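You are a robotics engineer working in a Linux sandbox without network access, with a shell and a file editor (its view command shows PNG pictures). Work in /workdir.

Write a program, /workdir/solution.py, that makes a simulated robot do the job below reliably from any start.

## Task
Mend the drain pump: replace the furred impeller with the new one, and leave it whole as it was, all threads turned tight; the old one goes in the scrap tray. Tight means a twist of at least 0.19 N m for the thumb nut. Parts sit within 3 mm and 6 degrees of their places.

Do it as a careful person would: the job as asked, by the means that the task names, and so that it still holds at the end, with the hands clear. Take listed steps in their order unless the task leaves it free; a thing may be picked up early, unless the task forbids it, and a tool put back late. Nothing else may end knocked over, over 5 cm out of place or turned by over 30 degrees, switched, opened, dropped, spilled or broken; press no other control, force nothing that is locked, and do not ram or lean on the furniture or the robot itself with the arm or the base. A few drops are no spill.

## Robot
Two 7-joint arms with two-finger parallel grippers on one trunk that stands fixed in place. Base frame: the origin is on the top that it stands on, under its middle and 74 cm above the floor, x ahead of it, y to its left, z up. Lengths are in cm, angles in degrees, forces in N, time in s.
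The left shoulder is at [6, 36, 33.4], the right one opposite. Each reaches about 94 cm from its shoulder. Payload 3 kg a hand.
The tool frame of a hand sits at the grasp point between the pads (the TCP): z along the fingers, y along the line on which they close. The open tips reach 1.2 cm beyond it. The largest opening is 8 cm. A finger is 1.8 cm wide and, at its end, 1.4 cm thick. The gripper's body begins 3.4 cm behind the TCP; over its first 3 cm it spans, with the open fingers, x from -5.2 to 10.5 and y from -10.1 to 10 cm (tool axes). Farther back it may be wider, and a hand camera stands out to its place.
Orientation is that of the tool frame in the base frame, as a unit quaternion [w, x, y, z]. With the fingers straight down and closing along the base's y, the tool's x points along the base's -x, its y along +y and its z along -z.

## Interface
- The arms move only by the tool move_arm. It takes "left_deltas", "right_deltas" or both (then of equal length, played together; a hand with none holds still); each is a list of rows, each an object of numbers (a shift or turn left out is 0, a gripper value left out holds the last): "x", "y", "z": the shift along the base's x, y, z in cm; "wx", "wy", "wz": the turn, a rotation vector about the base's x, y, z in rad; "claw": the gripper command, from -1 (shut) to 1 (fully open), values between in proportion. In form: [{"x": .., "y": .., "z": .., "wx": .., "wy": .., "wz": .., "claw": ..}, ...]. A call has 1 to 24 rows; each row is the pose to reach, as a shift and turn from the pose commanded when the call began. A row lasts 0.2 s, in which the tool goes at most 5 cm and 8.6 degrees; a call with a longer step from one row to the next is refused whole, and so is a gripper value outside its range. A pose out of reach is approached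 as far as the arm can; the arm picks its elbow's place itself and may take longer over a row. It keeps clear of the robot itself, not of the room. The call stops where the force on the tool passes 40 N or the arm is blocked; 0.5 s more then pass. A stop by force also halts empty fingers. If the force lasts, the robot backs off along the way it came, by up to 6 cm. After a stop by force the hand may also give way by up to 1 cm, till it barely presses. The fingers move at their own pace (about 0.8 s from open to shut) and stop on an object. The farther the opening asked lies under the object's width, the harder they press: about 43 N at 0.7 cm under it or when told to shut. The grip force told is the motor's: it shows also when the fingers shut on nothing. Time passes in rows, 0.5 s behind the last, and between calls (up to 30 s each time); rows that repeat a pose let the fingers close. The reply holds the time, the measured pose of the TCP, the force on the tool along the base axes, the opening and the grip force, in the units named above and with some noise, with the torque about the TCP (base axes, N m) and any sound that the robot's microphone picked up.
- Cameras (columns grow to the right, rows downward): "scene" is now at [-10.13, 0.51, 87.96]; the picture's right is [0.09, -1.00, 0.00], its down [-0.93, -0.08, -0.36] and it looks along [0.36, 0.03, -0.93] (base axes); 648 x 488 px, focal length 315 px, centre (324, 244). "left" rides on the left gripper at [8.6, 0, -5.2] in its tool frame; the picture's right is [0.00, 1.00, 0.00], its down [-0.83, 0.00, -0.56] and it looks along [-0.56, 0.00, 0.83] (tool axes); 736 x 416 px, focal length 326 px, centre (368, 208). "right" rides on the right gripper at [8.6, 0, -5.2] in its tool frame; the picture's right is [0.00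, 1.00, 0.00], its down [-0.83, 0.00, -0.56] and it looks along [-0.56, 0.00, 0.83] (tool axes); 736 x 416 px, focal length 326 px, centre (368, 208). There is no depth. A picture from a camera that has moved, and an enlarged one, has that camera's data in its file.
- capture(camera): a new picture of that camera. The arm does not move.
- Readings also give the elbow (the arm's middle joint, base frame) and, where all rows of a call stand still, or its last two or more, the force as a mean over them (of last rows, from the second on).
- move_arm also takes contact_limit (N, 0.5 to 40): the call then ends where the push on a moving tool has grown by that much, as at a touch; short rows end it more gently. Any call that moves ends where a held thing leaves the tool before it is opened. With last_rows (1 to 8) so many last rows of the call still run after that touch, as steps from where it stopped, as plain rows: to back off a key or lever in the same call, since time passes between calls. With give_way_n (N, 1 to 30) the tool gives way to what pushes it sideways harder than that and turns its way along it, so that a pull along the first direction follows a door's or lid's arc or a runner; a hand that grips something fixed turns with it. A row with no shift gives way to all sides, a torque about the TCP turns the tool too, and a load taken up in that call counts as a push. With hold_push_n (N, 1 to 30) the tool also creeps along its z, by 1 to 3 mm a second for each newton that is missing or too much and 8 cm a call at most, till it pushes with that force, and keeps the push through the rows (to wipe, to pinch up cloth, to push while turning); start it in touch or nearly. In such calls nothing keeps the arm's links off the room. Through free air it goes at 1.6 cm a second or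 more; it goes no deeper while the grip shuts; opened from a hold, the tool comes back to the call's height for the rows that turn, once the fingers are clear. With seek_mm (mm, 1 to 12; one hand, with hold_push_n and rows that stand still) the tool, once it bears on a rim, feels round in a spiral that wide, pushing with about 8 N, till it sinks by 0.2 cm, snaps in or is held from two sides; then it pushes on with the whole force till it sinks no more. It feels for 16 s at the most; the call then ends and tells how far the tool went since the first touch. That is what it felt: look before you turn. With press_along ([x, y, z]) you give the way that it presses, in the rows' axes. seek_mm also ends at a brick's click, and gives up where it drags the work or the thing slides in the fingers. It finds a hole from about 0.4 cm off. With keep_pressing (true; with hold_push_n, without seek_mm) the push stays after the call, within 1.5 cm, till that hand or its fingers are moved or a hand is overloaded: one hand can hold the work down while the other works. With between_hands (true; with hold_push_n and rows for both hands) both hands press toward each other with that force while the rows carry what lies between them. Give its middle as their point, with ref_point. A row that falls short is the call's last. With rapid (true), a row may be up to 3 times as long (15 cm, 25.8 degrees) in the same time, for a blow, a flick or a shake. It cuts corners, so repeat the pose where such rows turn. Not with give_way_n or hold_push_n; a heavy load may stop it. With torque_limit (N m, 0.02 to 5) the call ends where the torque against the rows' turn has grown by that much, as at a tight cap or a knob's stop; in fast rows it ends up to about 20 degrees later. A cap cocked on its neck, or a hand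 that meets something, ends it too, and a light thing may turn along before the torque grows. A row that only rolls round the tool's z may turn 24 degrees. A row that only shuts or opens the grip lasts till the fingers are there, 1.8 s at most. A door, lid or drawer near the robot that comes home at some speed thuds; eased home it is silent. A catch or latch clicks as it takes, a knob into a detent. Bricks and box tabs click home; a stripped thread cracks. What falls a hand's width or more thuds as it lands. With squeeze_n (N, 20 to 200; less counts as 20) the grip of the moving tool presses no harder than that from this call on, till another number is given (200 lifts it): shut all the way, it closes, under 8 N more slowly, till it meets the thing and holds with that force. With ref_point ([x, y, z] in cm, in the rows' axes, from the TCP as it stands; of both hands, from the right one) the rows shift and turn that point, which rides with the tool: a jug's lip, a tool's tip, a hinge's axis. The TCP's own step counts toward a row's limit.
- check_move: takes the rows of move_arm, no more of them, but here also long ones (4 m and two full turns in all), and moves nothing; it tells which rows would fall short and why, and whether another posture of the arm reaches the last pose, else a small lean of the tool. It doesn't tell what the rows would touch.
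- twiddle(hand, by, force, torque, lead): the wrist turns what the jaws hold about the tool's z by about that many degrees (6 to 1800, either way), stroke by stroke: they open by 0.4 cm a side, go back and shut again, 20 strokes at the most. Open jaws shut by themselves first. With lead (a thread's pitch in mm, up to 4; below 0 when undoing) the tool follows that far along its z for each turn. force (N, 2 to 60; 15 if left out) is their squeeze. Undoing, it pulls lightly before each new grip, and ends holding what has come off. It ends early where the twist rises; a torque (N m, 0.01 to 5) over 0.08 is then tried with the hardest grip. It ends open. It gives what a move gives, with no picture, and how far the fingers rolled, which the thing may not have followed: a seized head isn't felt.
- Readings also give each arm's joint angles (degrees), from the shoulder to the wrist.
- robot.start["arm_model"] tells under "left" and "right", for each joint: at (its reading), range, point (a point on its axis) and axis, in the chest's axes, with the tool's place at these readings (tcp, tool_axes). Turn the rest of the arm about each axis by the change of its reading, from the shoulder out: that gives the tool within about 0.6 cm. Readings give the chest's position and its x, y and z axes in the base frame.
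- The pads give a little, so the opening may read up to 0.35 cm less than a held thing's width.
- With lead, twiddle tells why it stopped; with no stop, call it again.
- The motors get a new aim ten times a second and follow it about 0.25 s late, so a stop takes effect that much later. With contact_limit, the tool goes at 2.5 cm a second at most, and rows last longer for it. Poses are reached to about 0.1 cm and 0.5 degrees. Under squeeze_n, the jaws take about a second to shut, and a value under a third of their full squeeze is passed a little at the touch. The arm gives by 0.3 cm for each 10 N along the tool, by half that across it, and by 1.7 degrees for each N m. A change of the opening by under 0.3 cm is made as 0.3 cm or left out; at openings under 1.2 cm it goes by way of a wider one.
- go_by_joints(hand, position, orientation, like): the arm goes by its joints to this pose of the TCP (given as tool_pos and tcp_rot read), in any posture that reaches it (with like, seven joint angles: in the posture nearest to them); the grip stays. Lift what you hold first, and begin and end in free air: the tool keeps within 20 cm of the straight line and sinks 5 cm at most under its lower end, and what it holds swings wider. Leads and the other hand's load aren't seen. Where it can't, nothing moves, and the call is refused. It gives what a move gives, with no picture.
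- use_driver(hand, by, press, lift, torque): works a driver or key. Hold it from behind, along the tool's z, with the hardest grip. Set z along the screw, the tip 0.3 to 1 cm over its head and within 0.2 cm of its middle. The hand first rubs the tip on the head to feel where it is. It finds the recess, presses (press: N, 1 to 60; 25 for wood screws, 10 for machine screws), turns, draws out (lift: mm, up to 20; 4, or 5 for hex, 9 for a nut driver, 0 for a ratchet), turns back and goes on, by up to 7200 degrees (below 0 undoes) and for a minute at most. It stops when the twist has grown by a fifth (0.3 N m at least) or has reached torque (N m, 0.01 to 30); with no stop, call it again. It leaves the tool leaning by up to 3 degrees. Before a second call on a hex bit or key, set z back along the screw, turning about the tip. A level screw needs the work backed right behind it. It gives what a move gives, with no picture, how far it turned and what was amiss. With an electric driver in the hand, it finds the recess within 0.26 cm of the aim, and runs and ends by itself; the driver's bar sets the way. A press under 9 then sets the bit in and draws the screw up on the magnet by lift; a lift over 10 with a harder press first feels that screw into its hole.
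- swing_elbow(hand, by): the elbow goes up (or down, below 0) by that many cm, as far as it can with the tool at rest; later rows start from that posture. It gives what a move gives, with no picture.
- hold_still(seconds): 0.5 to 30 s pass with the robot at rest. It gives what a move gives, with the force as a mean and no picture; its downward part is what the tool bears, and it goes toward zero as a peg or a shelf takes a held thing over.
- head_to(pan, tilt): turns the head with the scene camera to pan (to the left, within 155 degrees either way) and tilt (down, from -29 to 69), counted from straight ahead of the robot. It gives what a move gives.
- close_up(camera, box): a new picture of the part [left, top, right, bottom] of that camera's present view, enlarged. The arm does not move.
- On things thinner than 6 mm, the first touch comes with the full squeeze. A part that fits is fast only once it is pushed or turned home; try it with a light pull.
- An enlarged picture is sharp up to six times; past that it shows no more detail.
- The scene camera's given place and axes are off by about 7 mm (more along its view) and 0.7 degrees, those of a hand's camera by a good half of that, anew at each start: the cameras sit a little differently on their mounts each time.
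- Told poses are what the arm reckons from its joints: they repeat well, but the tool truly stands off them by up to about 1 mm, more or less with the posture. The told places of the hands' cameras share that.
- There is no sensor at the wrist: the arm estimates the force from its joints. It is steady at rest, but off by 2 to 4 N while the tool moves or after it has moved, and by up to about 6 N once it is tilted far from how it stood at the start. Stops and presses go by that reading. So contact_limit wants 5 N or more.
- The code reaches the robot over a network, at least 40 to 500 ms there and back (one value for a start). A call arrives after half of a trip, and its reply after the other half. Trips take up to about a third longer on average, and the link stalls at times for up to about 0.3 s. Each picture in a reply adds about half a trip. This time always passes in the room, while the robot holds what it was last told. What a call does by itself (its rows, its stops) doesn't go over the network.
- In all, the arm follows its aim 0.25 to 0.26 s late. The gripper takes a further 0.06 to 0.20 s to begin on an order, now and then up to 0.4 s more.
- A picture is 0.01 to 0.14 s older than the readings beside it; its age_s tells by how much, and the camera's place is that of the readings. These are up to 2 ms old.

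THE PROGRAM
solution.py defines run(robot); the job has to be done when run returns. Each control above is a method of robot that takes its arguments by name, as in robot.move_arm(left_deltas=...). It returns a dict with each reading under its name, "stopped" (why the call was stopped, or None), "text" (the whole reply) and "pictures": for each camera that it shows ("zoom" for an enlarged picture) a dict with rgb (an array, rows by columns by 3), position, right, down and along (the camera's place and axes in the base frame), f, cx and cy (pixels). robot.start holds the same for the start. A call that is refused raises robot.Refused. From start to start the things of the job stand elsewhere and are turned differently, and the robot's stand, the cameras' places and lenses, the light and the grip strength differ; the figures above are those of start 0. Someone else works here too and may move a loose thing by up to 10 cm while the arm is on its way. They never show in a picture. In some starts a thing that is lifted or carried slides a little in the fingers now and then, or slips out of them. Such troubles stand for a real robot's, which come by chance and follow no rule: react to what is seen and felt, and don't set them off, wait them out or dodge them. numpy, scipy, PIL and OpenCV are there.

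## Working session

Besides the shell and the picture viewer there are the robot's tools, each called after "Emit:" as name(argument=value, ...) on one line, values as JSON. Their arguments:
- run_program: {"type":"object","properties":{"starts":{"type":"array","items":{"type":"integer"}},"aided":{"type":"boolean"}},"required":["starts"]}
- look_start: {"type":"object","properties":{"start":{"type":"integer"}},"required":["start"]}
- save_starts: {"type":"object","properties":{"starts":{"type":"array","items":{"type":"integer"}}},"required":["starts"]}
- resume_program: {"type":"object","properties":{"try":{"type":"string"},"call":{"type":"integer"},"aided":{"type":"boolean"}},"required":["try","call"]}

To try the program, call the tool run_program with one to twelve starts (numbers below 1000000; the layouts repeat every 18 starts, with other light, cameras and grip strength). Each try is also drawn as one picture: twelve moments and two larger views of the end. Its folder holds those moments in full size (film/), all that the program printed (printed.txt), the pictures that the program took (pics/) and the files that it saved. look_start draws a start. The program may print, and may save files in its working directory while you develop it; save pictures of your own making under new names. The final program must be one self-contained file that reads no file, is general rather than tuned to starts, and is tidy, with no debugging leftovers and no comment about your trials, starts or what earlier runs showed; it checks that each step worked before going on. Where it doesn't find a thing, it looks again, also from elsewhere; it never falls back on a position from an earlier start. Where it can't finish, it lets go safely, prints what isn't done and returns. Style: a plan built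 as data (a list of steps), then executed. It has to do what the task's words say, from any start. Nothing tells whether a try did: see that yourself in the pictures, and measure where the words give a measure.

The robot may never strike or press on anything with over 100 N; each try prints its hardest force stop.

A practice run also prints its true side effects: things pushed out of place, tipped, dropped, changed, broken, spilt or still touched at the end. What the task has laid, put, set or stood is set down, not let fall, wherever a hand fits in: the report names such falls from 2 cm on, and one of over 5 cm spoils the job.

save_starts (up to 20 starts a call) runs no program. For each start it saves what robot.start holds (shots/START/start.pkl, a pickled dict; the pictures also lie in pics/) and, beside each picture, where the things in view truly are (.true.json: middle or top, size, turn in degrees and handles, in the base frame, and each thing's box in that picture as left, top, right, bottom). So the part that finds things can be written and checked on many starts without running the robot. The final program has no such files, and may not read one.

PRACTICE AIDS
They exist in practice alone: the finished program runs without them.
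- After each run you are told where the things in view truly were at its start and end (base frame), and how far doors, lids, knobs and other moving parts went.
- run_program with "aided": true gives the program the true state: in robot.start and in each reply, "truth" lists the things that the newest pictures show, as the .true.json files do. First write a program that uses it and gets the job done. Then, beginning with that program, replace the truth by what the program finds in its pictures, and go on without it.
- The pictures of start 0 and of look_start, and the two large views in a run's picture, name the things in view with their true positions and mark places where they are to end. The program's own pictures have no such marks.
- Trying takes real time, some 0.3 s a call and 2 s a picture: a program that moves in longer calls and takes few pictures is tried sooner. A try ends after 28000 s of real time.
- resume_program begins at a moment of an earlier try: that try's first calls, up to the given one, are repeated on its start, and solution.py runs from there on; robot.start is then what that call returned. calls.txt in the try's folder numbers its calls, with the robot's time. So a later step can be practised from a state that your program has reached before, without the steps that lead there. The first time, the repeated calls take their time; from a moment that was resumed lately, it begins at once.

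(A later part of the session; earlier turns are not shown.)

```bash
cd /workdir && ls && ls my my/p && wc -l my/p/*.py
```

```text
my
pics
runs
shots
solution.py
start0
my:
P1.pkl
P3.pkl
b1.py
b2.py
b3.py
b4.py
b5.py
b6.py
b7.py
b8.py
bundle.py
dev.py
ed.py
fix1.pkl
lib0.py
m0.png
m1.png
m2.png
make.py
mont.py
o1.py
o2.py
o3.py
off.py
p
show.py
sol.py
t_log.py
t_survey.py
v.png
v2.png
vis.py

my/p:
a_geometry.py
b_things.py
c_vision.py
d_arm.py
e_bench.py
f_job.py
  222 my/p/a_geometry.py
  131 my/p/b_things.py
  152 my/p/c_vision.py
  175 my/p/d_arm.py
  257 my/p/e_bench.py
  407 my/p/f_job.py
 1344 total
```

```bash
cd /workdir && cat my/p/a_geometry.py my/p/b_things.py
```

```text
"""Mend the drain pump: swap its furred impeller for the new one.

The job is the list PLAN at the end of this file, which run() works through step by step.
Things are found in the hand cameras' pictures, first roughly by their colours and then exactly by
fitting their shapes to edges. Lengths are in cm, angles in degrees, forces in N; poses are 4 x 4 matrices.
"""
import contextlib
import itertools
import math
import re

import cv2
import numpy as np
from scipy.spatial.transform import Rotation


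class Trouble(Exception):
    """Something did not go as it should; the step is then taken up again."""


# ---------------------------------------------------------------- poses

def pose(xyz=(0, 0, 0), turn=None):
    T = np.eye(4)
    T[:3, 3] = xyz
    if turn is not None:
        T[:3, :3] = turn
    return T


def rot(axis, degrees):
    return Rotation.from_euler(axis, degrees, degrees=True).as_matrix()


def upright(x=0.0, y=0.0, z=0.0, yaw=0.0):
    return pose((x, y, z), rot("z", yaw))


def pointing_down(yaw, pitch=0.0, roll=0.0):
    """The tool's turn with the fingers down and the camera looking toward yaw; pitch lifts the camera."""
    return rot("ZXY", (yaw, roll, 180 + pitch))


def nudge(six):
    """A small motion: a shift, and a rotation vector in degrees."""
    return pose(six[:3], Rotation.from_rotvec(six[3:], degrees=True).as_matrix())


def inverse(T):
    return pose(-T[:3, :3].T @ T[:3, 3], T[:3, :3].T)


def apply(T, points):
    return np.asarray(points, float) @ T[:3, :3].T + T[:3, 3]


def raised(T, by):
    return pose((0, 0, by)) @ T


def unit(vectors):
    return vectors / (np.linalg.norm(vectors, axis=-1, keepdims=True) + 1e-12)


def wrapped(degrees, period=360):
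    return (degrees + period / 2) % period - period / 2


def yaw_of(T):
    return math.degrees(math.atan2(T[1, 0], T[0, 0]))


def apart(A, B):
    """The distance and the angle between poses."""
    cosine = (np.sum(A[..., :3, :3] * B[..., :3, :3], axis=(-2, -1)) - 1) / 2
    return np.linalg.norm(A[..., :3, 3] - B[..., :3, 3], axis=-1), np.degrees(np.arccos(np.clip(cosine, -1, 1)))


def is_near(A, B, length, angle):
    return np.logical_and(*(found <= most for found, most in zip(apart(A, B), (length, angle))))


def lean_of(T):
    """How far a pose's z axis is off the plumb line."""
    return np.degrees(np.arccos(np.abs(T[..., 2, 2]).clip(0, 1)))


def circle(radius, z, count, at=(0, 0)):
    a = 2 * math.pi * (np.arange(count) + 0.5) / count
    return np.c_[at[0] + radius * np.cos(a), at[1] + radius * np.sin(a), np.full(count, z)]


def lattice(xs, ys, zs):
    return np.array(list(itertools.product(xs, ys, zs)), float)


def segment(a, b, gap):
    """Points along a line, with its direction at each."""
    a, b = np.array(a, float), np.array(b, float)
    count = max(1, int(np.linalg.norm(b - a) / gap))
    return a + (np.arange(count)[:, None] + 0.5) / count * (b - a), np.tile(unit(b - a), (count, 1))


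# ---------------------------------------------------------------- shapes
# In its own frame a shape tells its edges as seen from an eye, which points it hides from that eye,
# and how far points are from it. A body is a pair: a list of shapes and a pose.

SKIN = 0.03
FAR = 99.0


class Lines:
    """Edges without any bulk."""

    def __init__(self, *ends):
        self.T, self.ends = np.eye(4), ends

    def edges(self, eye, gap):
        return [segment(a, b, gap) for a, b in self.ends]

    def hides(self, eye, points):
        return False

    def distance(self, points):
        return FAR


class Ring(Lines):
    """A round edge without any bulk."""

    def __init__(self, radius, z, at=(0, 0, 0)):
        self.T, self.radius, self.z = pose(at), radius, z

    def edges(self, eye, gap):
        points = circle(self.radius, self.z, max(10, int(2 * math.pi * self.radius / gap)))
        return [(points, unit(np.cross((0, 0, 1), points)))]


class Rod:
    """A cylinder along z; rims are the heights at which it shows a round edge."""

    def __init__(self, radius, low, high, at=(0, 0, 0), turn=None, rims=(), sides=True):
        self.T, self.radius, self.low, self.high, self.rims, self.sides = pose(at, turn), radius, low, high, rims, sides

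    def edges(self, eye, gap):
        found = [edge for z in self.rims for edge in Ring(self.radius, z).edges(eye, gap)]
        away = math.hypot(eye[0], eye[1])
        if self.sides and away > 1.5 * self.radius:
            for sign in (-1, 1):
                a = math.atan2(eye[1], eye[0]) + sign * math.acos(self.radius / away)
                x, y = self.radius * math.cos(a), self.radius * math.sin(a)
                found.append(segment((x, y, self.low), (x, y, self.high), gap))
        return found

    def hides(self, eye, points):
        x, y, z = points.T
        dx, dy, dz = (eye - points).T
        square = dx * dx + dy * dy + 1e-12
        nearest = -(x * dx + y * dy) / square
        root = nearest ** 2 - (x * x + y * y - (self.radius - SKIN) ** 2) / square
        half = np.sqrt(np.maximum(root, 0))
        caps = (np.array([[self.low + SKIN], [self.high - SKIN]]) - z) / (dz + 1e-12)
        return np.maximum(nearest - half, caps.min(0)).clip(0) < np.minimum(nearest + half, caps.max(0)).clip(None, 1)

    def distance(self, points):
        across = np.hypot(points[..., 0], points[..., 1]) - self.radius
        along = np.maximum(self.low - points[..., 2], points[..., 2] - self.high)
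        return np.hypot(across.clip(0), along.clip(0))


class Block:
    """A box; trim is the length of its rounded corners, and a plain box shows no edges."""

    def __init__(self, xs, ys, zs, at=(0, 0, 0), turn=None, trim=0.0, plain=False):
        self.T, self.trim, self.plain = pose(at, turn), trim, plain
        self.span = np.sort(np.array([xs, ys, zs], float), axis=1).T

    def edges(self, eye, gap):
        found = []
        for axis in range(0 if self.plain else 2 if self.trim else 3):
            others = [(axis + 1) % 3, (axis + 2) % 3]
            for corner in itertools.product(*self.span[:, others].T):
                ends = self.span + [[self.trim], [-self.trim]]
                ends[:, others] = corner
                found.append(segment(*ends, gap))
        return found

    def hides(self, eye, points):
        t = ((self.span + [[SKIN], [-SKIN]])[:, None] - points) / (eye - points + 1e-12)
        return t.min(0).max(1).clip(0) < t.max(0).min(1).clip(None, 1)

    def distance(self, points):
        outside = np.maximum(self.span[0] - points, points - self.span[1]).clip(0)
        return np.sqrt(np.einsum("...i,...i", outside, outside))


def hidden(bodies, eye, points):
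    out = np.zeros(len(points), bool)
    for shapes, T in bodies:
        for shape in shapes:
            back = inverse(T @ shape.T)
            out |= shape.hides(apply(back, eye), apply(back, points))
    return out


def distance(bodies, points):
    out = np.full(points.shape[:-1], FAR)
    for shapes, T in bodies:
        for shape in shapes:
            out = np.minimum(out, shape.distance(apply(inverse(T @ shape.T), points)))
    return out


def outline(shapes, T, eye, gap, others=()):
    """The points and directions, in the body's own frame, of those edges that the eye sees."""
    found = [(apply(shape.T, points), along @ shape.T[:3, :3].T)
             for shape in shapes for points, along in shape.edges(apply(inverse(T @ shape.T), eye), gap)]
    points, along = (np.vstack(column) for column in zip(*found))
    seen = ~hidden([(shapes, T), *others], eye, apply(T, points))
    return points[seen], along[seen]


# ---------------------------------------------------------------- the things of the job

class Thing:
    """Something with a shape and marks (points that do or don't show a colour); it looks the same again when turned
    by its symmetry. Its pose is kept relative to what carries it: the pump, the tray, an arm, or None for the bench."""

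    def __init__(self, name, shapes, marks, radius, symmetry=360):
        self.name, self.shapes, self.marks, self.radius, self.symmetry = name, shapes, marks, radius, symmetry
        self.carrier, self.offset = None, None

    @property
    def T(self):
        return self.offset if self.carrier is None else self.carrier.T @ self.offset

    @property
    def body(self):
        return self.shapes, self.T

    def stand(self, T, carrier=None):
        self.carrier, self.offset = carrier, T if carrier is None else inverse(carrier.T) @ T


class Part(Thing):
    """A part of the pump, with its origin under its middle.

    seats: its poses on the pump that are all alike; play: how far it may be off them across and along its axis;
    pull: the most that it may take to lift it there; grip: the height at which the TCP takes it; width: what the jaws
    then read; opening: the jaws' opening around it; spins: the ways round that they can take it.
    """

    def __init__(self, name, shapes, marks, radius, symmetry, seats, play, pull, grip, width, opening, spins=range(0, 360, 15)):
        super().__init__(name, shapes, marks, radius, symmetry)
        self.seats, self.play, self.pull = np.array(seats), play, pull
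        self.grip, self.width, self.opening, self.slid = grip, width, opening, False
        self.grasps = np.array([pose((0, 0, grip + self.tip_drop(pitch)), pointing_down(spin, pitch))
                                for pitch in (0, 15, -15, 30, -30, 45, -45) for spin in spins])
        self.hull = outline(shapes, np.eye(4), (0, 0, -FAR), 1.0)[0]

    @staticmethod
    def tip_drop(pitch):
        """How much lower the fingers' corners reach when the hand is pitched."""
        return 1.2 * math.cos(math.radians(pitch)) + 0.9 * math.sin(math.radians(abs(pitch))) - 1.2


STUD_Y, SHAFT_SEAT, HOUSING_SEAT, PLATE_SEAT, NUT_SEAT = 4.6, 7.7, 7.0, 10.7, 11.1
THREAD_PITCH, THREAD_LENGTH = 0.1, 0.6
TRAY_FLOOR = 0.4


def make_pump():
    """Its origin is on the bench under the shaft, the outlet points along -x and the studs stand on y."""
    shapes = [Block((-5, 6.03), (-8.52, 8.52), (0, 0.58), trim=0.3),
              Block((-3.37, 3.37), (-5.96, 5.96), (6.3, 7), trim=1.6),
              Block((-5.6, -3.3), (-2.8, 1.2), (6.3, 7), plain=True),
              Block((-3, 5.8), (-2.5, 2.5), (0.6, 5), plain=True),
              Block((-2.5, 2.5), (-4.3, 4.3), (0.6, 6.4), plain=True),
              Ring(0.6, SHAFT_SEAT), Rod(0.3, SHAFT_SEAT, 8.86), Ring(0.18, 9.11)]
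    shapes += [Ring(0.39, 0.98, (x, y, 0)) for x in (-3.6, 4.6) for y in (-7.2, 7.2)]
    shapes += [Block((-5, -4), ys, (7, 9.4), plain=True) for ys in ((-2.6, -1.8), (0.2, 1))]
    for at in ((0, STUD_Y, 0), (0, -STUD_Y, 0)):
        shapes += [Rod(0.625, 7, PLATE_SEAT, at), Rod(0.3, PLATE_SEAT, 11.76, at), Ring(0.27, 11.96, at)]
    marks = {"green": lattice((-4.4, -2.2, 0.5, 3, 5.4), (-7.7, 7.7), [0.6]),
             "brass": np.vstack([circle(0.7, 12.5, 5, (0, y)) for y in (-STUD_Y, STUD_Y)]),
             "cream": lattice((-3.6, -4.6, -5.5), [-0.8], [9.3]),
             "not green": np.vstack([lattice((-3, 4), (-9.5, 9.5), [0.3]), lattice((-6, 7), (-7, 7), [0.3])])}
    return Thing("pump", shapes, marks, 10.5)


def make_nut(name, y):
    shapes = [Rod(1.25, 0.3, 1.4, rims=[1.4]), Ring(0.3, 1.4)]
    marks = {"brass": circle(0.75, 1.3, 12), "not brass": circle(1.9, 0.8, 8)}
    seats = [upright(0, y, NUT_SEAT, yaw) for yaw in range(0, 360, 15)]
    return Part(name, shapes, marks, 1.3, 1, seats, play=(0.015, 0.3), pull=10, grip=1.5, width=2.37, opening=3.0)


def make_plate():
    shapes = [Block((-2.2, 2.2), (-6, 6), (0, 0.4), trim=0.05), Ring(1.38, 0.4)]
    shapes += [Ring(0.36, 0.4, (0, y, 0)) for y in (-STUD_Y, STUD_Y)]
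    shapes += [Block((1.91 * s, 2.2 * s), (-2.18, 2.18), (0.2, 1.7), trim=0.05) for s in (-1, 1)]
    marks = {"edge": np.vstack([lattice((-2.2, 2.2), (-5.5, -4.5, -3.5, 3.5, 4.5, 5.5), [0.3]),
                                lattice((-1.5, -0.5, 0.5, 1.5), (-6, 6), [0.3]), lattice((-2.05, 2.05), (-1.5, 0, 1.5), [1.7]),
                                lattice([0], (-1.38, 1.38, -STUD_Y, STUD_Y), [0.4])]),
             "not edge": np.vstack([lattice((-1.1, 1.1), (-4.6, 4.6), [0.4]), lattice((-3.4, 3.4), (-5, 5), [0]),
                                    lattice([0], (-7.2, 7.2), [0])])}
    return Part("clamp plate", shapes, marks, 6.4, 180, [upright(z=PLATE_SEAT)], play=(0.12, 0.04), pull=15,
                grip=1.77, width=4.33, opening=6.5, spins=(90, 270))


def make_housing():
    shapes = [Rod(2.855, 0, 3.7, rims=[0, 3.7]), Rod(1.3, 3.7, 5.65), Ring(0.974, 5.8),
              Rod(0.955, 2.7, 6, (0, -0.8, 1.61), rot("y", -90), rims=[6])]
    marks = {"cream": np.vstack([circle(2.3, 3.7, 10), lattice((-3.6, -4.3, -5, -5.6), [-0.8], [2])]),
             "not cream": circle(4.2, 2.5, 10)[[0, 1, 2, 3, 7, 8, 9]]}
    return Part("pump housing", shapes, marks, 6.2, 360, [upright(z=HOUSING_SEAT)], play=(0.1, 0.06), pull=15,
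                grip=5.15, width=2.45, opening=4.2)


def make_impeller(name, colour):
    shapes = [Rod(2, 0, 0.2, rims=[0, 0.2]), Rod(0.75, 0, 1.17, sides=False), Rod(0.75, 1.17, 2.38), Ring(0.65, 2.5)]
    shapes += [Block((0.7, 1.94), (-0.1, 0.1), (0.1, 1.17), turn=rot("z", 90 + 60 * k)) for k in range(6)]
    marks = {colour: np.vstack([circle(1.45, 0.5, 10), circle(0.35, 2.3, 3)]), "not " + colour: circle(2.7, 0.6, 8)}
    seats = [upright(z=SHAFT_SEAT, yaw=yaw) for yaw in range(0, 360, 60)]
    return Part(name, shapes, marks, 2.0, 60, seats, play=(0.02, 0.3), pull=38, grip=2.65, width=1.39, opening=3.0)


def make_tray():
    shapes = [Block((-5.6, 5.6), (-4.1, 4.1), (0, TRAY_FLOOR), plain=True)]
    shapes += [Block((-6.4, 6.4), (4.4 * s, 5 * s), (0, 3), plain=True) for s in (-1, 1)]
    shapes += [Block((5.9 * s, 6.5 * s), (-4.9, 4.9), (0, 3), plain=True) for s in (-1, 1)]

    def frame(x, y):
        return np.vstack([lattice((-x, x), (-3, 0, 3), [3]), lattice((-4.5, -1.5, 1.5, 4.5), (-y, y), [3])])
    marks = {"red": np.vstack([frame(5.9, 4.4), lattice((-2, 2), [0], [1])]), "not red": frame(7.2, 5.7)}
    return Thing("scrap tray", shapes, marks, 8.2, 180)


def make_leaflet():
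    """A tent of card; its printed face looks along -y."""
    slope = rot("x", 63.2)
    shapes = [Block((-21, 21), (0, 29.7), (-0.2, 0), (0, -9.65, 0), slope, trim=0.05),
              Block((-21, 21), (-3, 9.65), (0, 13), plain=True), Block((-21, 21), (2, 7), (0, 22), plain=True)]

    def on_face(*places):
        return apply(pose((0, -9.65, 0), slope), [(across, up, 0) for across, up in places])
    marks = {"green": on_face((-17.5, 19.5), (-14, 17.8), (-11.5, 19), (-7.5, 5), (-1, 3), (2, 4.5), (6.3, 10), (6.3, 4),
                              (6.3, 7), (18.3, 10), (18.3, 7), (18.3, 3.7), (9, 11.2), (16, 11.2)),
             "blue": on_face((-4.7, 19.8), (-1.3, 25.2), (12.3, 6.8)),
             "paper": on_face(*itertools.product((-19.8, 20.1), (2, 9, 16, 23, 28.5)), (4, 28), (12, 28), (-10, 1), (10, 1))}
    return Thing("leaflet", shapes, marks, 23.0)
```

```bash
cd /workdir && cat my/p/c_vision.py my/p/d_arm.py
```

```text
# ---------------------------------------------------------------- seeing

# Hue and strength are the angle and length of (log(red / green), log(blue / green)) against the picture's middle tone.
# Each colour: hue, its tolerance, least and most strength.
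COLOURS = {"red": (-3, 28, 0.5, 9), "brass": (-80, 20, 0.28, 9), "tan": (-60, 25, 0.2, 0.8), "cream": (-70, 30, 0.1, 0.35),
           "green": (-150, 35, 0.15, 9), "blue": (130, 32, 0.3, 9)}
SEEN = 0.55


class View:
    """A hand camera's picture; fix is how the camera truly sits against its told pose."""

    def __init__(self, picture, fix, hand):
        axes = np.array([picture["right"], picture["down"], picture["along"]], float).T
        self.told = pose(picture["position"], Rotation.from_matrix(axes).as_matrix())
        self.cam, self.tool = self.told @ fix, self.told @ inverse(CAMERA_MOUNT)
        self.hand = (hand, self.tool)
        self.focal, self.centre = picture["f"], np.array([picture["cx"], picture["cy"]], float)
        self.size = np.array(picture["rgb"].shape[1::-1])
        smooth = cv2.GaussianBlur(picture["rgb"].astype(np.float32), (0, 0), 1.0)
        self.tone, levels = np.log(smooth + 20), np.log(smooth + 10)
        self.grain = max(float(np.median(np.abs(np.diff(self.tone, axis=1)).mean(2))), 0.0025)
        chroma = levels[..., [0, 2]] - levels[..., [1]]
        red, blue = np.moveaxis(chroma - np.median(chroma, axis=(0, 1)), 2, 0)
        self.hue, self.strength = np.degrees(np.arctan2(blue, red)), np.hypot(red, blue)
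        self.light = levels[..., 1] - np.median(levels[..., 1])

    def project(self, points, cam=None):
        local = apply(inverse(self.cam if cam is None else cam), points)
        return local[..., :2] / np.maximum(local[..., 2:], 0.5) * self.focal + self.centre

    def inside(self, uv, margin=4):
        return np.all((uv > margin) & (uv < self.size - margin), axis=-1)

    def shows(self, points, bodies):
        return self.inside(self.project(points)) & ~hidden([self.hand, *bodies], self.cam[:3, 3], points)

    def likeness(self, kind):
        """How much each pixel looks like a colour, like paper or like an edge, from 0 to 1."""
        if kind in COLOURS:
            hue, tolerance, least, most = COLOURS[kind]
            strong = np.minimum(2.5 * self.strength / least - 1.6, 4 - 3 * self.strength / most).clip(0, 1)
            return strong * np.exp(-(wrapped(self.hue - hue) / tolerance) ** 4)
        if kind == "grey":
            return (2 - self.strength / 0.11).clip(0, 1)
        if kind == "paper":
            return self.likeness("grey") * np.clip(self.light * 4, 0, 1)
        slope = np.sqrt(sum(np.square(d).mean(2) for d in np.gradient(self.tone, axis=(0, 1)))) / self.grain
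        return cv2.dilate(np.clip(slope / 4 - 0.5, 0, 1), np.ones((3, 3)))

    def uncovered(self, bodies):
        """The pixels in which none of these bodies shows."""
        v, u = np.mgrid[2:self.size[1]:4, 2:self.size[0]:4]
        rays = np.c_[(np.c_[u.ravel(), v.ravel()] - self.centre) / self.focal, np.ones(u.size)]
        covered = hidden([self.hand, *bodies], self.cam[:3, 3], apply(self.cam, 200 * rays)).reshape(u.shape)
        return 1 - cv2.resize(cv2.dilate(covered.astype(np.float32), np.ones((3, 3))), tuple(self.size))

    def steps_near(self, uv, normals, reach):
        """The places and strengths of the steps in tone along each normal."""
        offsets = np.arange(-reach - 2, reach + 3, dtype=float)
        profile = 0
        for side in (-2, 0, 2):
            at = (uv + side * normals[:, ::-1] * [1, -1] - 0.5)[:, None] + offsets[:, None] * normals[:, None]
            profile += cv2.remap(self.tone, at.astype(np.float32), None, cv2.INTER_LINEAR, borderMode=cv2.BORDER_REPLICATE) / 3
        slope = np.sqrt(np.square(profile[:, 2:] - profile[:, :-2]).mean(2)) / 2 / self.grain
        before, here, after = slope[:, :-2], slope[:, 1:-1], slope[:, 2:]
        peak = (here >= before) & (here > after) & (here > 2.5)
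        places = offsets[2:-2] + 0.5 * (before - after) / np.minimum(before - 2 * here + after, -1e-9) * peak
        return places, np.where(peak, here / (here + 6), 0)


def sweep(thing, views, bodies, middle, reach, step):
    """The upright pose within reach of middle at which the thing's marks match best, and how well: 1 for each view."""
    evidence = []
    for view in views:
        uncovered = view.uncovered(bodies)
        for kind, points in thing.marks.items():
            likeness = view.likeness(kind.removeprefix("not "))
            evidence.append((view, points, (-likeness if kind.startswith("not ") else 1.25 * likeness - 0.25) * uncovered))
    count = sum(len(points) for kind, points in thing.marks.items() if not kind.startswith("not "))

    def best_of(middle, reach, step, yaws):
        offsets = np.arange(-reach, reach + step / 2, step)
        places = middle + lattice(offsets, offsets, [0])
        scores = np.zeros((len(yaws), len(places)))
        for (k, yaw), (view, points, match) in itertools.product(enumerate(yaws), evidence):
            uv = view.project(places[:, None] + points @ rot("z", yaw).T) - 0.5
            scores[k] += cv2.remap(match, uv.astype(np.float32), None, cv2.INTER_LINEAR).sum(1) / count
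        k, i = np.unravel_index(scores.argmax(), scores.shape)
        near = (scores[k] >= scores[k, i] - 0.02) & (np.linalg.norm(places - places[i], axis=1) < 1)
        return places[near].mean(0), yaws[k], scores[k, i]

    turn = math.degrees(step / thing.radius)
    place, yaw, _ = best_of(np.array(middle, float), reach, step, np.arange(0, thing.symmetry, max(turn, 4)))
    place, yaw, score = best_of(place, 2 * step, step / 4, yaw + np.arange(-6, 7))
    return upright(*place, yaw), score


def fit(terms, spread, start=None, reaches=(8, 5, 3, 2)):
    """Fit outlines to edges. A term is (view, shapes, place, other bodies), where place(x) gives the camera's and the
    body's pose. spread is how far each number in x may be from 0. Gives x and the share of the outlines found."""
    spread = np.asarray(spread, float)
    x = np.zeros(len(spread)) if start is None else start
    for reach in reaches:
        found = []
        for view, shapes, place, others in terms:
            cam, T = place(x)
            gap = 5 * apart(cam, T)[0] / view.focal
            points, along = outline(shapes, T, cam[:3, 3], gap, [view.hand, *others])
            keep = view.inside(view.project(apply(T, points), cam))
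            if keep.sum() < 15:
                continue
            points, along = points[keep], along[keep]
            uv = view.project(apply(T, points), cam)
            normals = unit(view.project(apply(T, points + 0.01 * along), cam) - uv)[:, ::-1] * [-1, 1]
            moved = [view.project(apply(T, points), cam) for cam, T in map(place, x + np.diag(spread / 100))]
            slopes = 100 * ((np.array(moved) - uv) * normals).sum(2).T
            found.append((slopes, *view.steps_near(uv, normals, reach)))
        if not found:
            return x, 0.0
        slopes, places, strengths = (np.concatenate(column) for column in zip(*found))
        change = np.zeros(len(x))
        for width in np.geomspace(reach / 2, max(reach / 5, 0.6), 8):
            pull = strengths * np.exp(-0.5 * ((places - (slopes @ change)[:, None]) / width) ** 2)
            pull /= (pull.sum(1, keepdims=True) + 0.15) * 4 * width ** 2
            change = np.linalg.solve(slopes.T @ (slopes * pull.sum(1, keepdims=True)) + np.eye(len(x)),
                                     slopes.T @ (pull * places).sum(1) - x / spread)
        x = x + change * spread
    return x, ((np.abs(places - (slopes @ change)[:, None]) < 1.3) & (strengths > 0)).any(1).mean()


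def best_fit(terms, spread, tries, enough):
    """Fit from scattered starts until enough of the outline lies on edges."""
    starts = np.random.default_rng(0).normal(size=(tries, len(spread))) * spread
    starts[0] = 0
    best = None
    for start in starts:
        x, support = fit(terms, spread, start)
        if best is None or support > best[1]:
            best = x, support
        if best[1] >= enough:
            break
    return best


def fit_body(view, shapes, T, others, spread, tries=1, enough=0.75):
    """The pose near T at which a body fits a picture, and the share of its outline found there."""
    term = (view, shapes, lambda x: (view.cam, T @ nudge(x)), others)
    x, support = best_fit([term], spread, tries, enough)
    return T @ nudge(x), support


# ---------------------------------------------------------------- the arms

CAMERA_MOUNT = pose((8.626, 0, -5.183), rot("y", -34.2) @ rot("z", 90))
UPPER_ARM, FOREARM, WRIST_OFFSET, HAND_LENGTH = 32.66, 39.28, 8.8, 21.04
WRIST_SWING = 155
TRAVEL_STEP, TURN_STEP, ROLL_STEP, ROWS = 3.0, 8.0, 23.0, 24
FEEL = 8.0

TRUNK = [Rod(4.7, 0, 6), Rod(2.2, 0, 9), Block((-10, 8), (-2.5, 2.5), (8.5, 10.5)), Rod(2.2, 0, 80, (0, 0, 10), rot("y", -11))]
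for side in (-1, 1):
    TRUNK += [Block((-9.4, 13), (27 * side, 45 * side), (0, 5)), Rod(7, 0, 24, (6, 36 * side, 0)), Rod(10, 24, 42, (6, 36 * side, 0))]


def finger_shapes(width):
    return [shape for s in (-1, 1) for shape in (
        Block((-0.85, 0.85), (s * (width / 2 + 0.05), s * (width / 2 + 1.4)), (-0.55, 1), plain=True),
        Block((-1, 1), (s * (width / 2 + 1), s * (width / 2 + 2.6)), (-3.4, -0.6), plain=True))]


def pad_edges(width):
    """The edges of the finger pads as the hand's own camera sees them."""
    return [Lines(((0.88, inner, 0.97), (0.88, outer, 0.97)), ((0.88, outer, 0.8), (0.88, outer, -0.52)),
                  ((-0.88, inner, -0.52), (-0.88, outer * 0.98, -0.52)), ((-0.88, inner, -0.52), (-0.88, inner, 0.1)))
            for inner, outer in ((s * width / 2, s * (width / 2 + 0.925)) for s in (-1, 1))]


def hand_balls(opening):
    """The hand as balls in the tool frame: their middles and radii."""
    groups = [(lattice([0], (-opening / 2 - out, opening / 2 + out), [z]), 1.0) for out, z in ((0.6, 0.2), (1.2, -1.2), (1.7, -2.6))]
    groups += [(lattice((-1.2, 1.2), np.linspace(-9.1, 9.1, 11), [-4.4]), 1.05), (lattice([0], np.linspace(-8, 8, 7), [-8]), 2.5),
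               (lattice([-4], (-0.5, 0.5), (-6, -8)), 1.5), (lattice((8.5, 10), (-0.5, 0.5), (-5.6, -7.6)), 1.25),
               (lattice([5], [0], [-9]), 2.5), (lattice([0], [0], (-13, -18, -23, -27)), 5.0), (lattice([4.4], [4.4], [-14.5]), 3.0)]
    return np.vstack([middles for middles, _ in groups]), np.concatenate([np.full(len(middles), r) for middles, r in groups])


def stretch(start, goal, step=TRAVEL_STEP):
    """Evenly spaced poses on the straight way to a goal that is turned by less than half a turn."""
    length, angle = apart(start, goal)
    count = max(1, math.ceil(length / step), math.ceil(angle / TURN_STEP))
    turn = Rotation.from_matrix(goal[:3, :3] @ start[:3, :3].T).as_rotvec()
    return [pose(start[:3, 3] + share * (goal - start)[:3, 3], Rotation.from_rotvec(share * turn).as_matrix() @ start[:3, :3])
            for share in np.arange(1, count + 1) / count]


def rolling(start, degrees, rise=0.0, step=ROLL_STEP):
    """Poses that turn a downward tool about the upright; above 0 undoes a right-hand thread."""
    count = max(1, math.ceil(abs(degrees) / step))
    return [raised(start, share * rise) @ upright(yaw=-share * degrees) for share in np.arange(1, count + 1) / count]


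class Arm:
    """One arm with its gripper and camera. T is where the tool is, aim where it was last told to be."""

    def __init__(self, robot, side):
        self.robot, self.side, self.sign = robot, side, 1 if side == "left" else -1
        self.shoulder = np.add(robot.start["chest position"], robot.start["arm_model"][side]["point"][0])
        self.fix, self.calibrated, self.refused = np.eye(4), False, []
        self.read(robot.start)
        self.aim = self.T

    def read(self, reply):
        def value(name):
            return reply[f"{self.side}_{name}"]
        w, x, y, z = value("tcp_rot")
        self.T = pose(value("tool_pos"), Rotation.from_quat((x, y, z, w)).as_matrix())
        self.width, self.twist = value("width"), value("ft_torque")[2]

    @property
    def yaw(self):
        return self.angles(self.aim)[0]

    def look(self):
        """Take a picture. The tool has to hang free: its pose in the picture is also taken as its aim."""
        view = View(self.robot.capture(camera=self.side)["pictures"][self.side], self.fix, finger_shapes(self.width))
        self.T = self.aim = view.tool
        return view

    def rows(self, poses, **extra):
        rows, last = [], np.zeros(3)
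        for T in poses:
            turn = Rotation.from_matrix(T[:3, :3] @ self.aim[:3, :3].T).as_rotvec()
            last = min((turn + 2 * math.pi * k * unit(turn) for k in (0, -1)), key=lambda way: np.linalg.norm(way - last))
            numbers = map(float, [*(T - self.aim)[:3, 3], *last])
            rows.append(dict(zip(("x", "y", "z", "wx", "wy", "wz"), numbers), **extra))
        return {f"{self.side}_deltas": rows}

    def move(self, poses, opening=None, **options):
        """Go through the poses. Gives True where a limit among the options ended the motion."""
        claw = {} if opening is None else {"claw": opening / 4 - 1}
        for first in range(0, len(poses), ROWS):
            some = poses[first:first + ROWS]
            try:
                reply = self.robot.move_arm(**self.rows(some, **claw), **options)
            except self.robot.Refused as refusal:
                raise Trouble(f"a move was refused: {refusal}") from refusal
            self.read(reply)
            stop = reply["stopped"] or ("out of reach" if "out of reach" in reply["text"] else None)
            self.aim = self.T if stop else some[-1]
            if stop and ("as much as was asked" in stop or "by the amount asked" in stop):
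                return True
            if stop:
                raise Trouble(f"the {self.side} arm was stopped: {stop}")
        return False

    def jaws(self, opening, **options):
        self.move([self.aim], opening, **options)

    def feel_to(self, *goals, limit=FEEL):
        """Go straight from goal to goal, gently; gives True at a touch."""
        poses = [self.aim]
        for goal in goals:
            poses += stretch(poses[-1], goal, 0.5)
        return self.move(poses[1:-1] + stretch(poses[-2], poses[-1], 0.2), contact_limit=limit)

    def come_down(self, tool, beyond=0.0, limit=FEEL):
        """Come straight down on a pose, making good the arm's own error shortly before; gives True at a touch."""
        if self.feel_to(raised(tool, self.aim[2, 3] - tool[2, 3] - 0.3), raised(tool, 2.7), limit=limit):
            return True
        self.aim = self.T
        return self.feel_to(raised(tool, 2.4), raised(tool, -beyond), limit=limit)

    def first_short(self, poses, after=0):
        """The index of the first pose, from after on, that the robot says it would not reach; their number if none."""
        found = re.search(r"fall short: rows? ([\d, ]+)", self.robot.check_move(**self.rows(poses))["text"])
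        short = [int(row) - 1 for row in re.findall(r"\d+", found.group(1))] if found else []
        return min([k for k in short if k >= after], default=len(poses))

    def can_follow(self, poses, lead_in=()):
        """Whether the robot says it would reach all these poses, coming by way of the lead-in."""
        def thinned(some, count):
            return [some[k] for k in np.unique(np.linspace(len(some) - 1, 0, min(count, len(some))).round().astype(int))]
        lead_in = thinned(lead_in, ROWS // 2)
        poses = lead_in + thinned(poses, ROWS - len(lead_in))
        return self.first_short(poses, len(lead_in)) == len(poses)

    def easy_yaw(self, places):
        """The yaw in the middle of the wrist's range, for a tool at each place."""
        out = places - self.shoulder
        return np.degrees(np.arctan2(out[..., 1], out[..., 0])) - 45 * self.sign

    def angles(self, tools):
        """Yaw, pitch and roll of tool poses, with the yaw counted within the wrist's range."""
        yaw, roll, pitch = Rotation.from_matrix(tools[..., :3, :3] @ rot("y", 180)).as_euler("ZXY", degrees=True).T
        easy = self.easy_yaw(tools[..., :3, 3])
        return easy + wrapped(yaw - easy), pitch, roll

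    def crossing(self, start, goal, swing=False):
        """Poses from start to goal that keep the wrist in its range: straight, or swinging round the shoulder."""
        def numbers(T):
            x, y, z = T[:3, 3] - self.shoulder
            return np.array([*((math.hypot(x, y), math.atan2(y, x)) if swing else (x, y)), z, *self.angles(T)])

        def tool(a, b, z, *angles):
            x, y = (a * math.cos(b), a * math.sin(b)) if swing else (a, b)
            return pose(self.shoulder + (x, y, z), pointing_down(*angles))

        fine = np.array([tool(*row) for row in np.linspace(numbers(start), numbers(goal), 25)])
        lengths, angles = apart(fine[1:], fine[:-1])
        count = max(1, math.ceil(24 * max(lengths.max() / TRAVEL_STEP, angles.max() / TURN_STEP)))
        return [tool(*row) for row in np.linspace(numbers(start), numbers(goal), count + 1)[1:]]

    def posture(self, tools, opening):
        """For many tool poses at once: the balls that make up the hand and the forearm, and the arm's stretch."""
        middles, radii = hand_balls(opening)
        hand = np.einsum("nij,mj->nmi", tools[:, :3, :3], middles) + tools[:, None, :3, 3]
        axis = tools[:, :3, 2]
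        out = tools[:, :3, 3] - HAND_LENGTH * axis - self.shoulder
        out -= WRIST_OFFSET * unit(out - (out * axis).sum(1, keepdims=True) * axis)
        span, way = np.linalg.norm(out, axis=1, keepdims=True), unit(out)
        along = (span ** 2 + UPPER_ARM ** 2 - FOREARM ** 2) / (2 * span)
        elbow = along * way + np.sqrt(np.maximum(UPPER_ARM ** 2 - along ** 2, 0)) * unit((0, 0, 1) - way[:, 2:] * way)
        forearm = self.shoulder + out[:, None] + np.array([0, 0.15, 0.3, 0.45])[:, None] * (elbow - out)[:, None]
        return np.concatenate([hand, forearm], axis=1), np.r_[radii, [5.5] * 4], span[:, 0]
```

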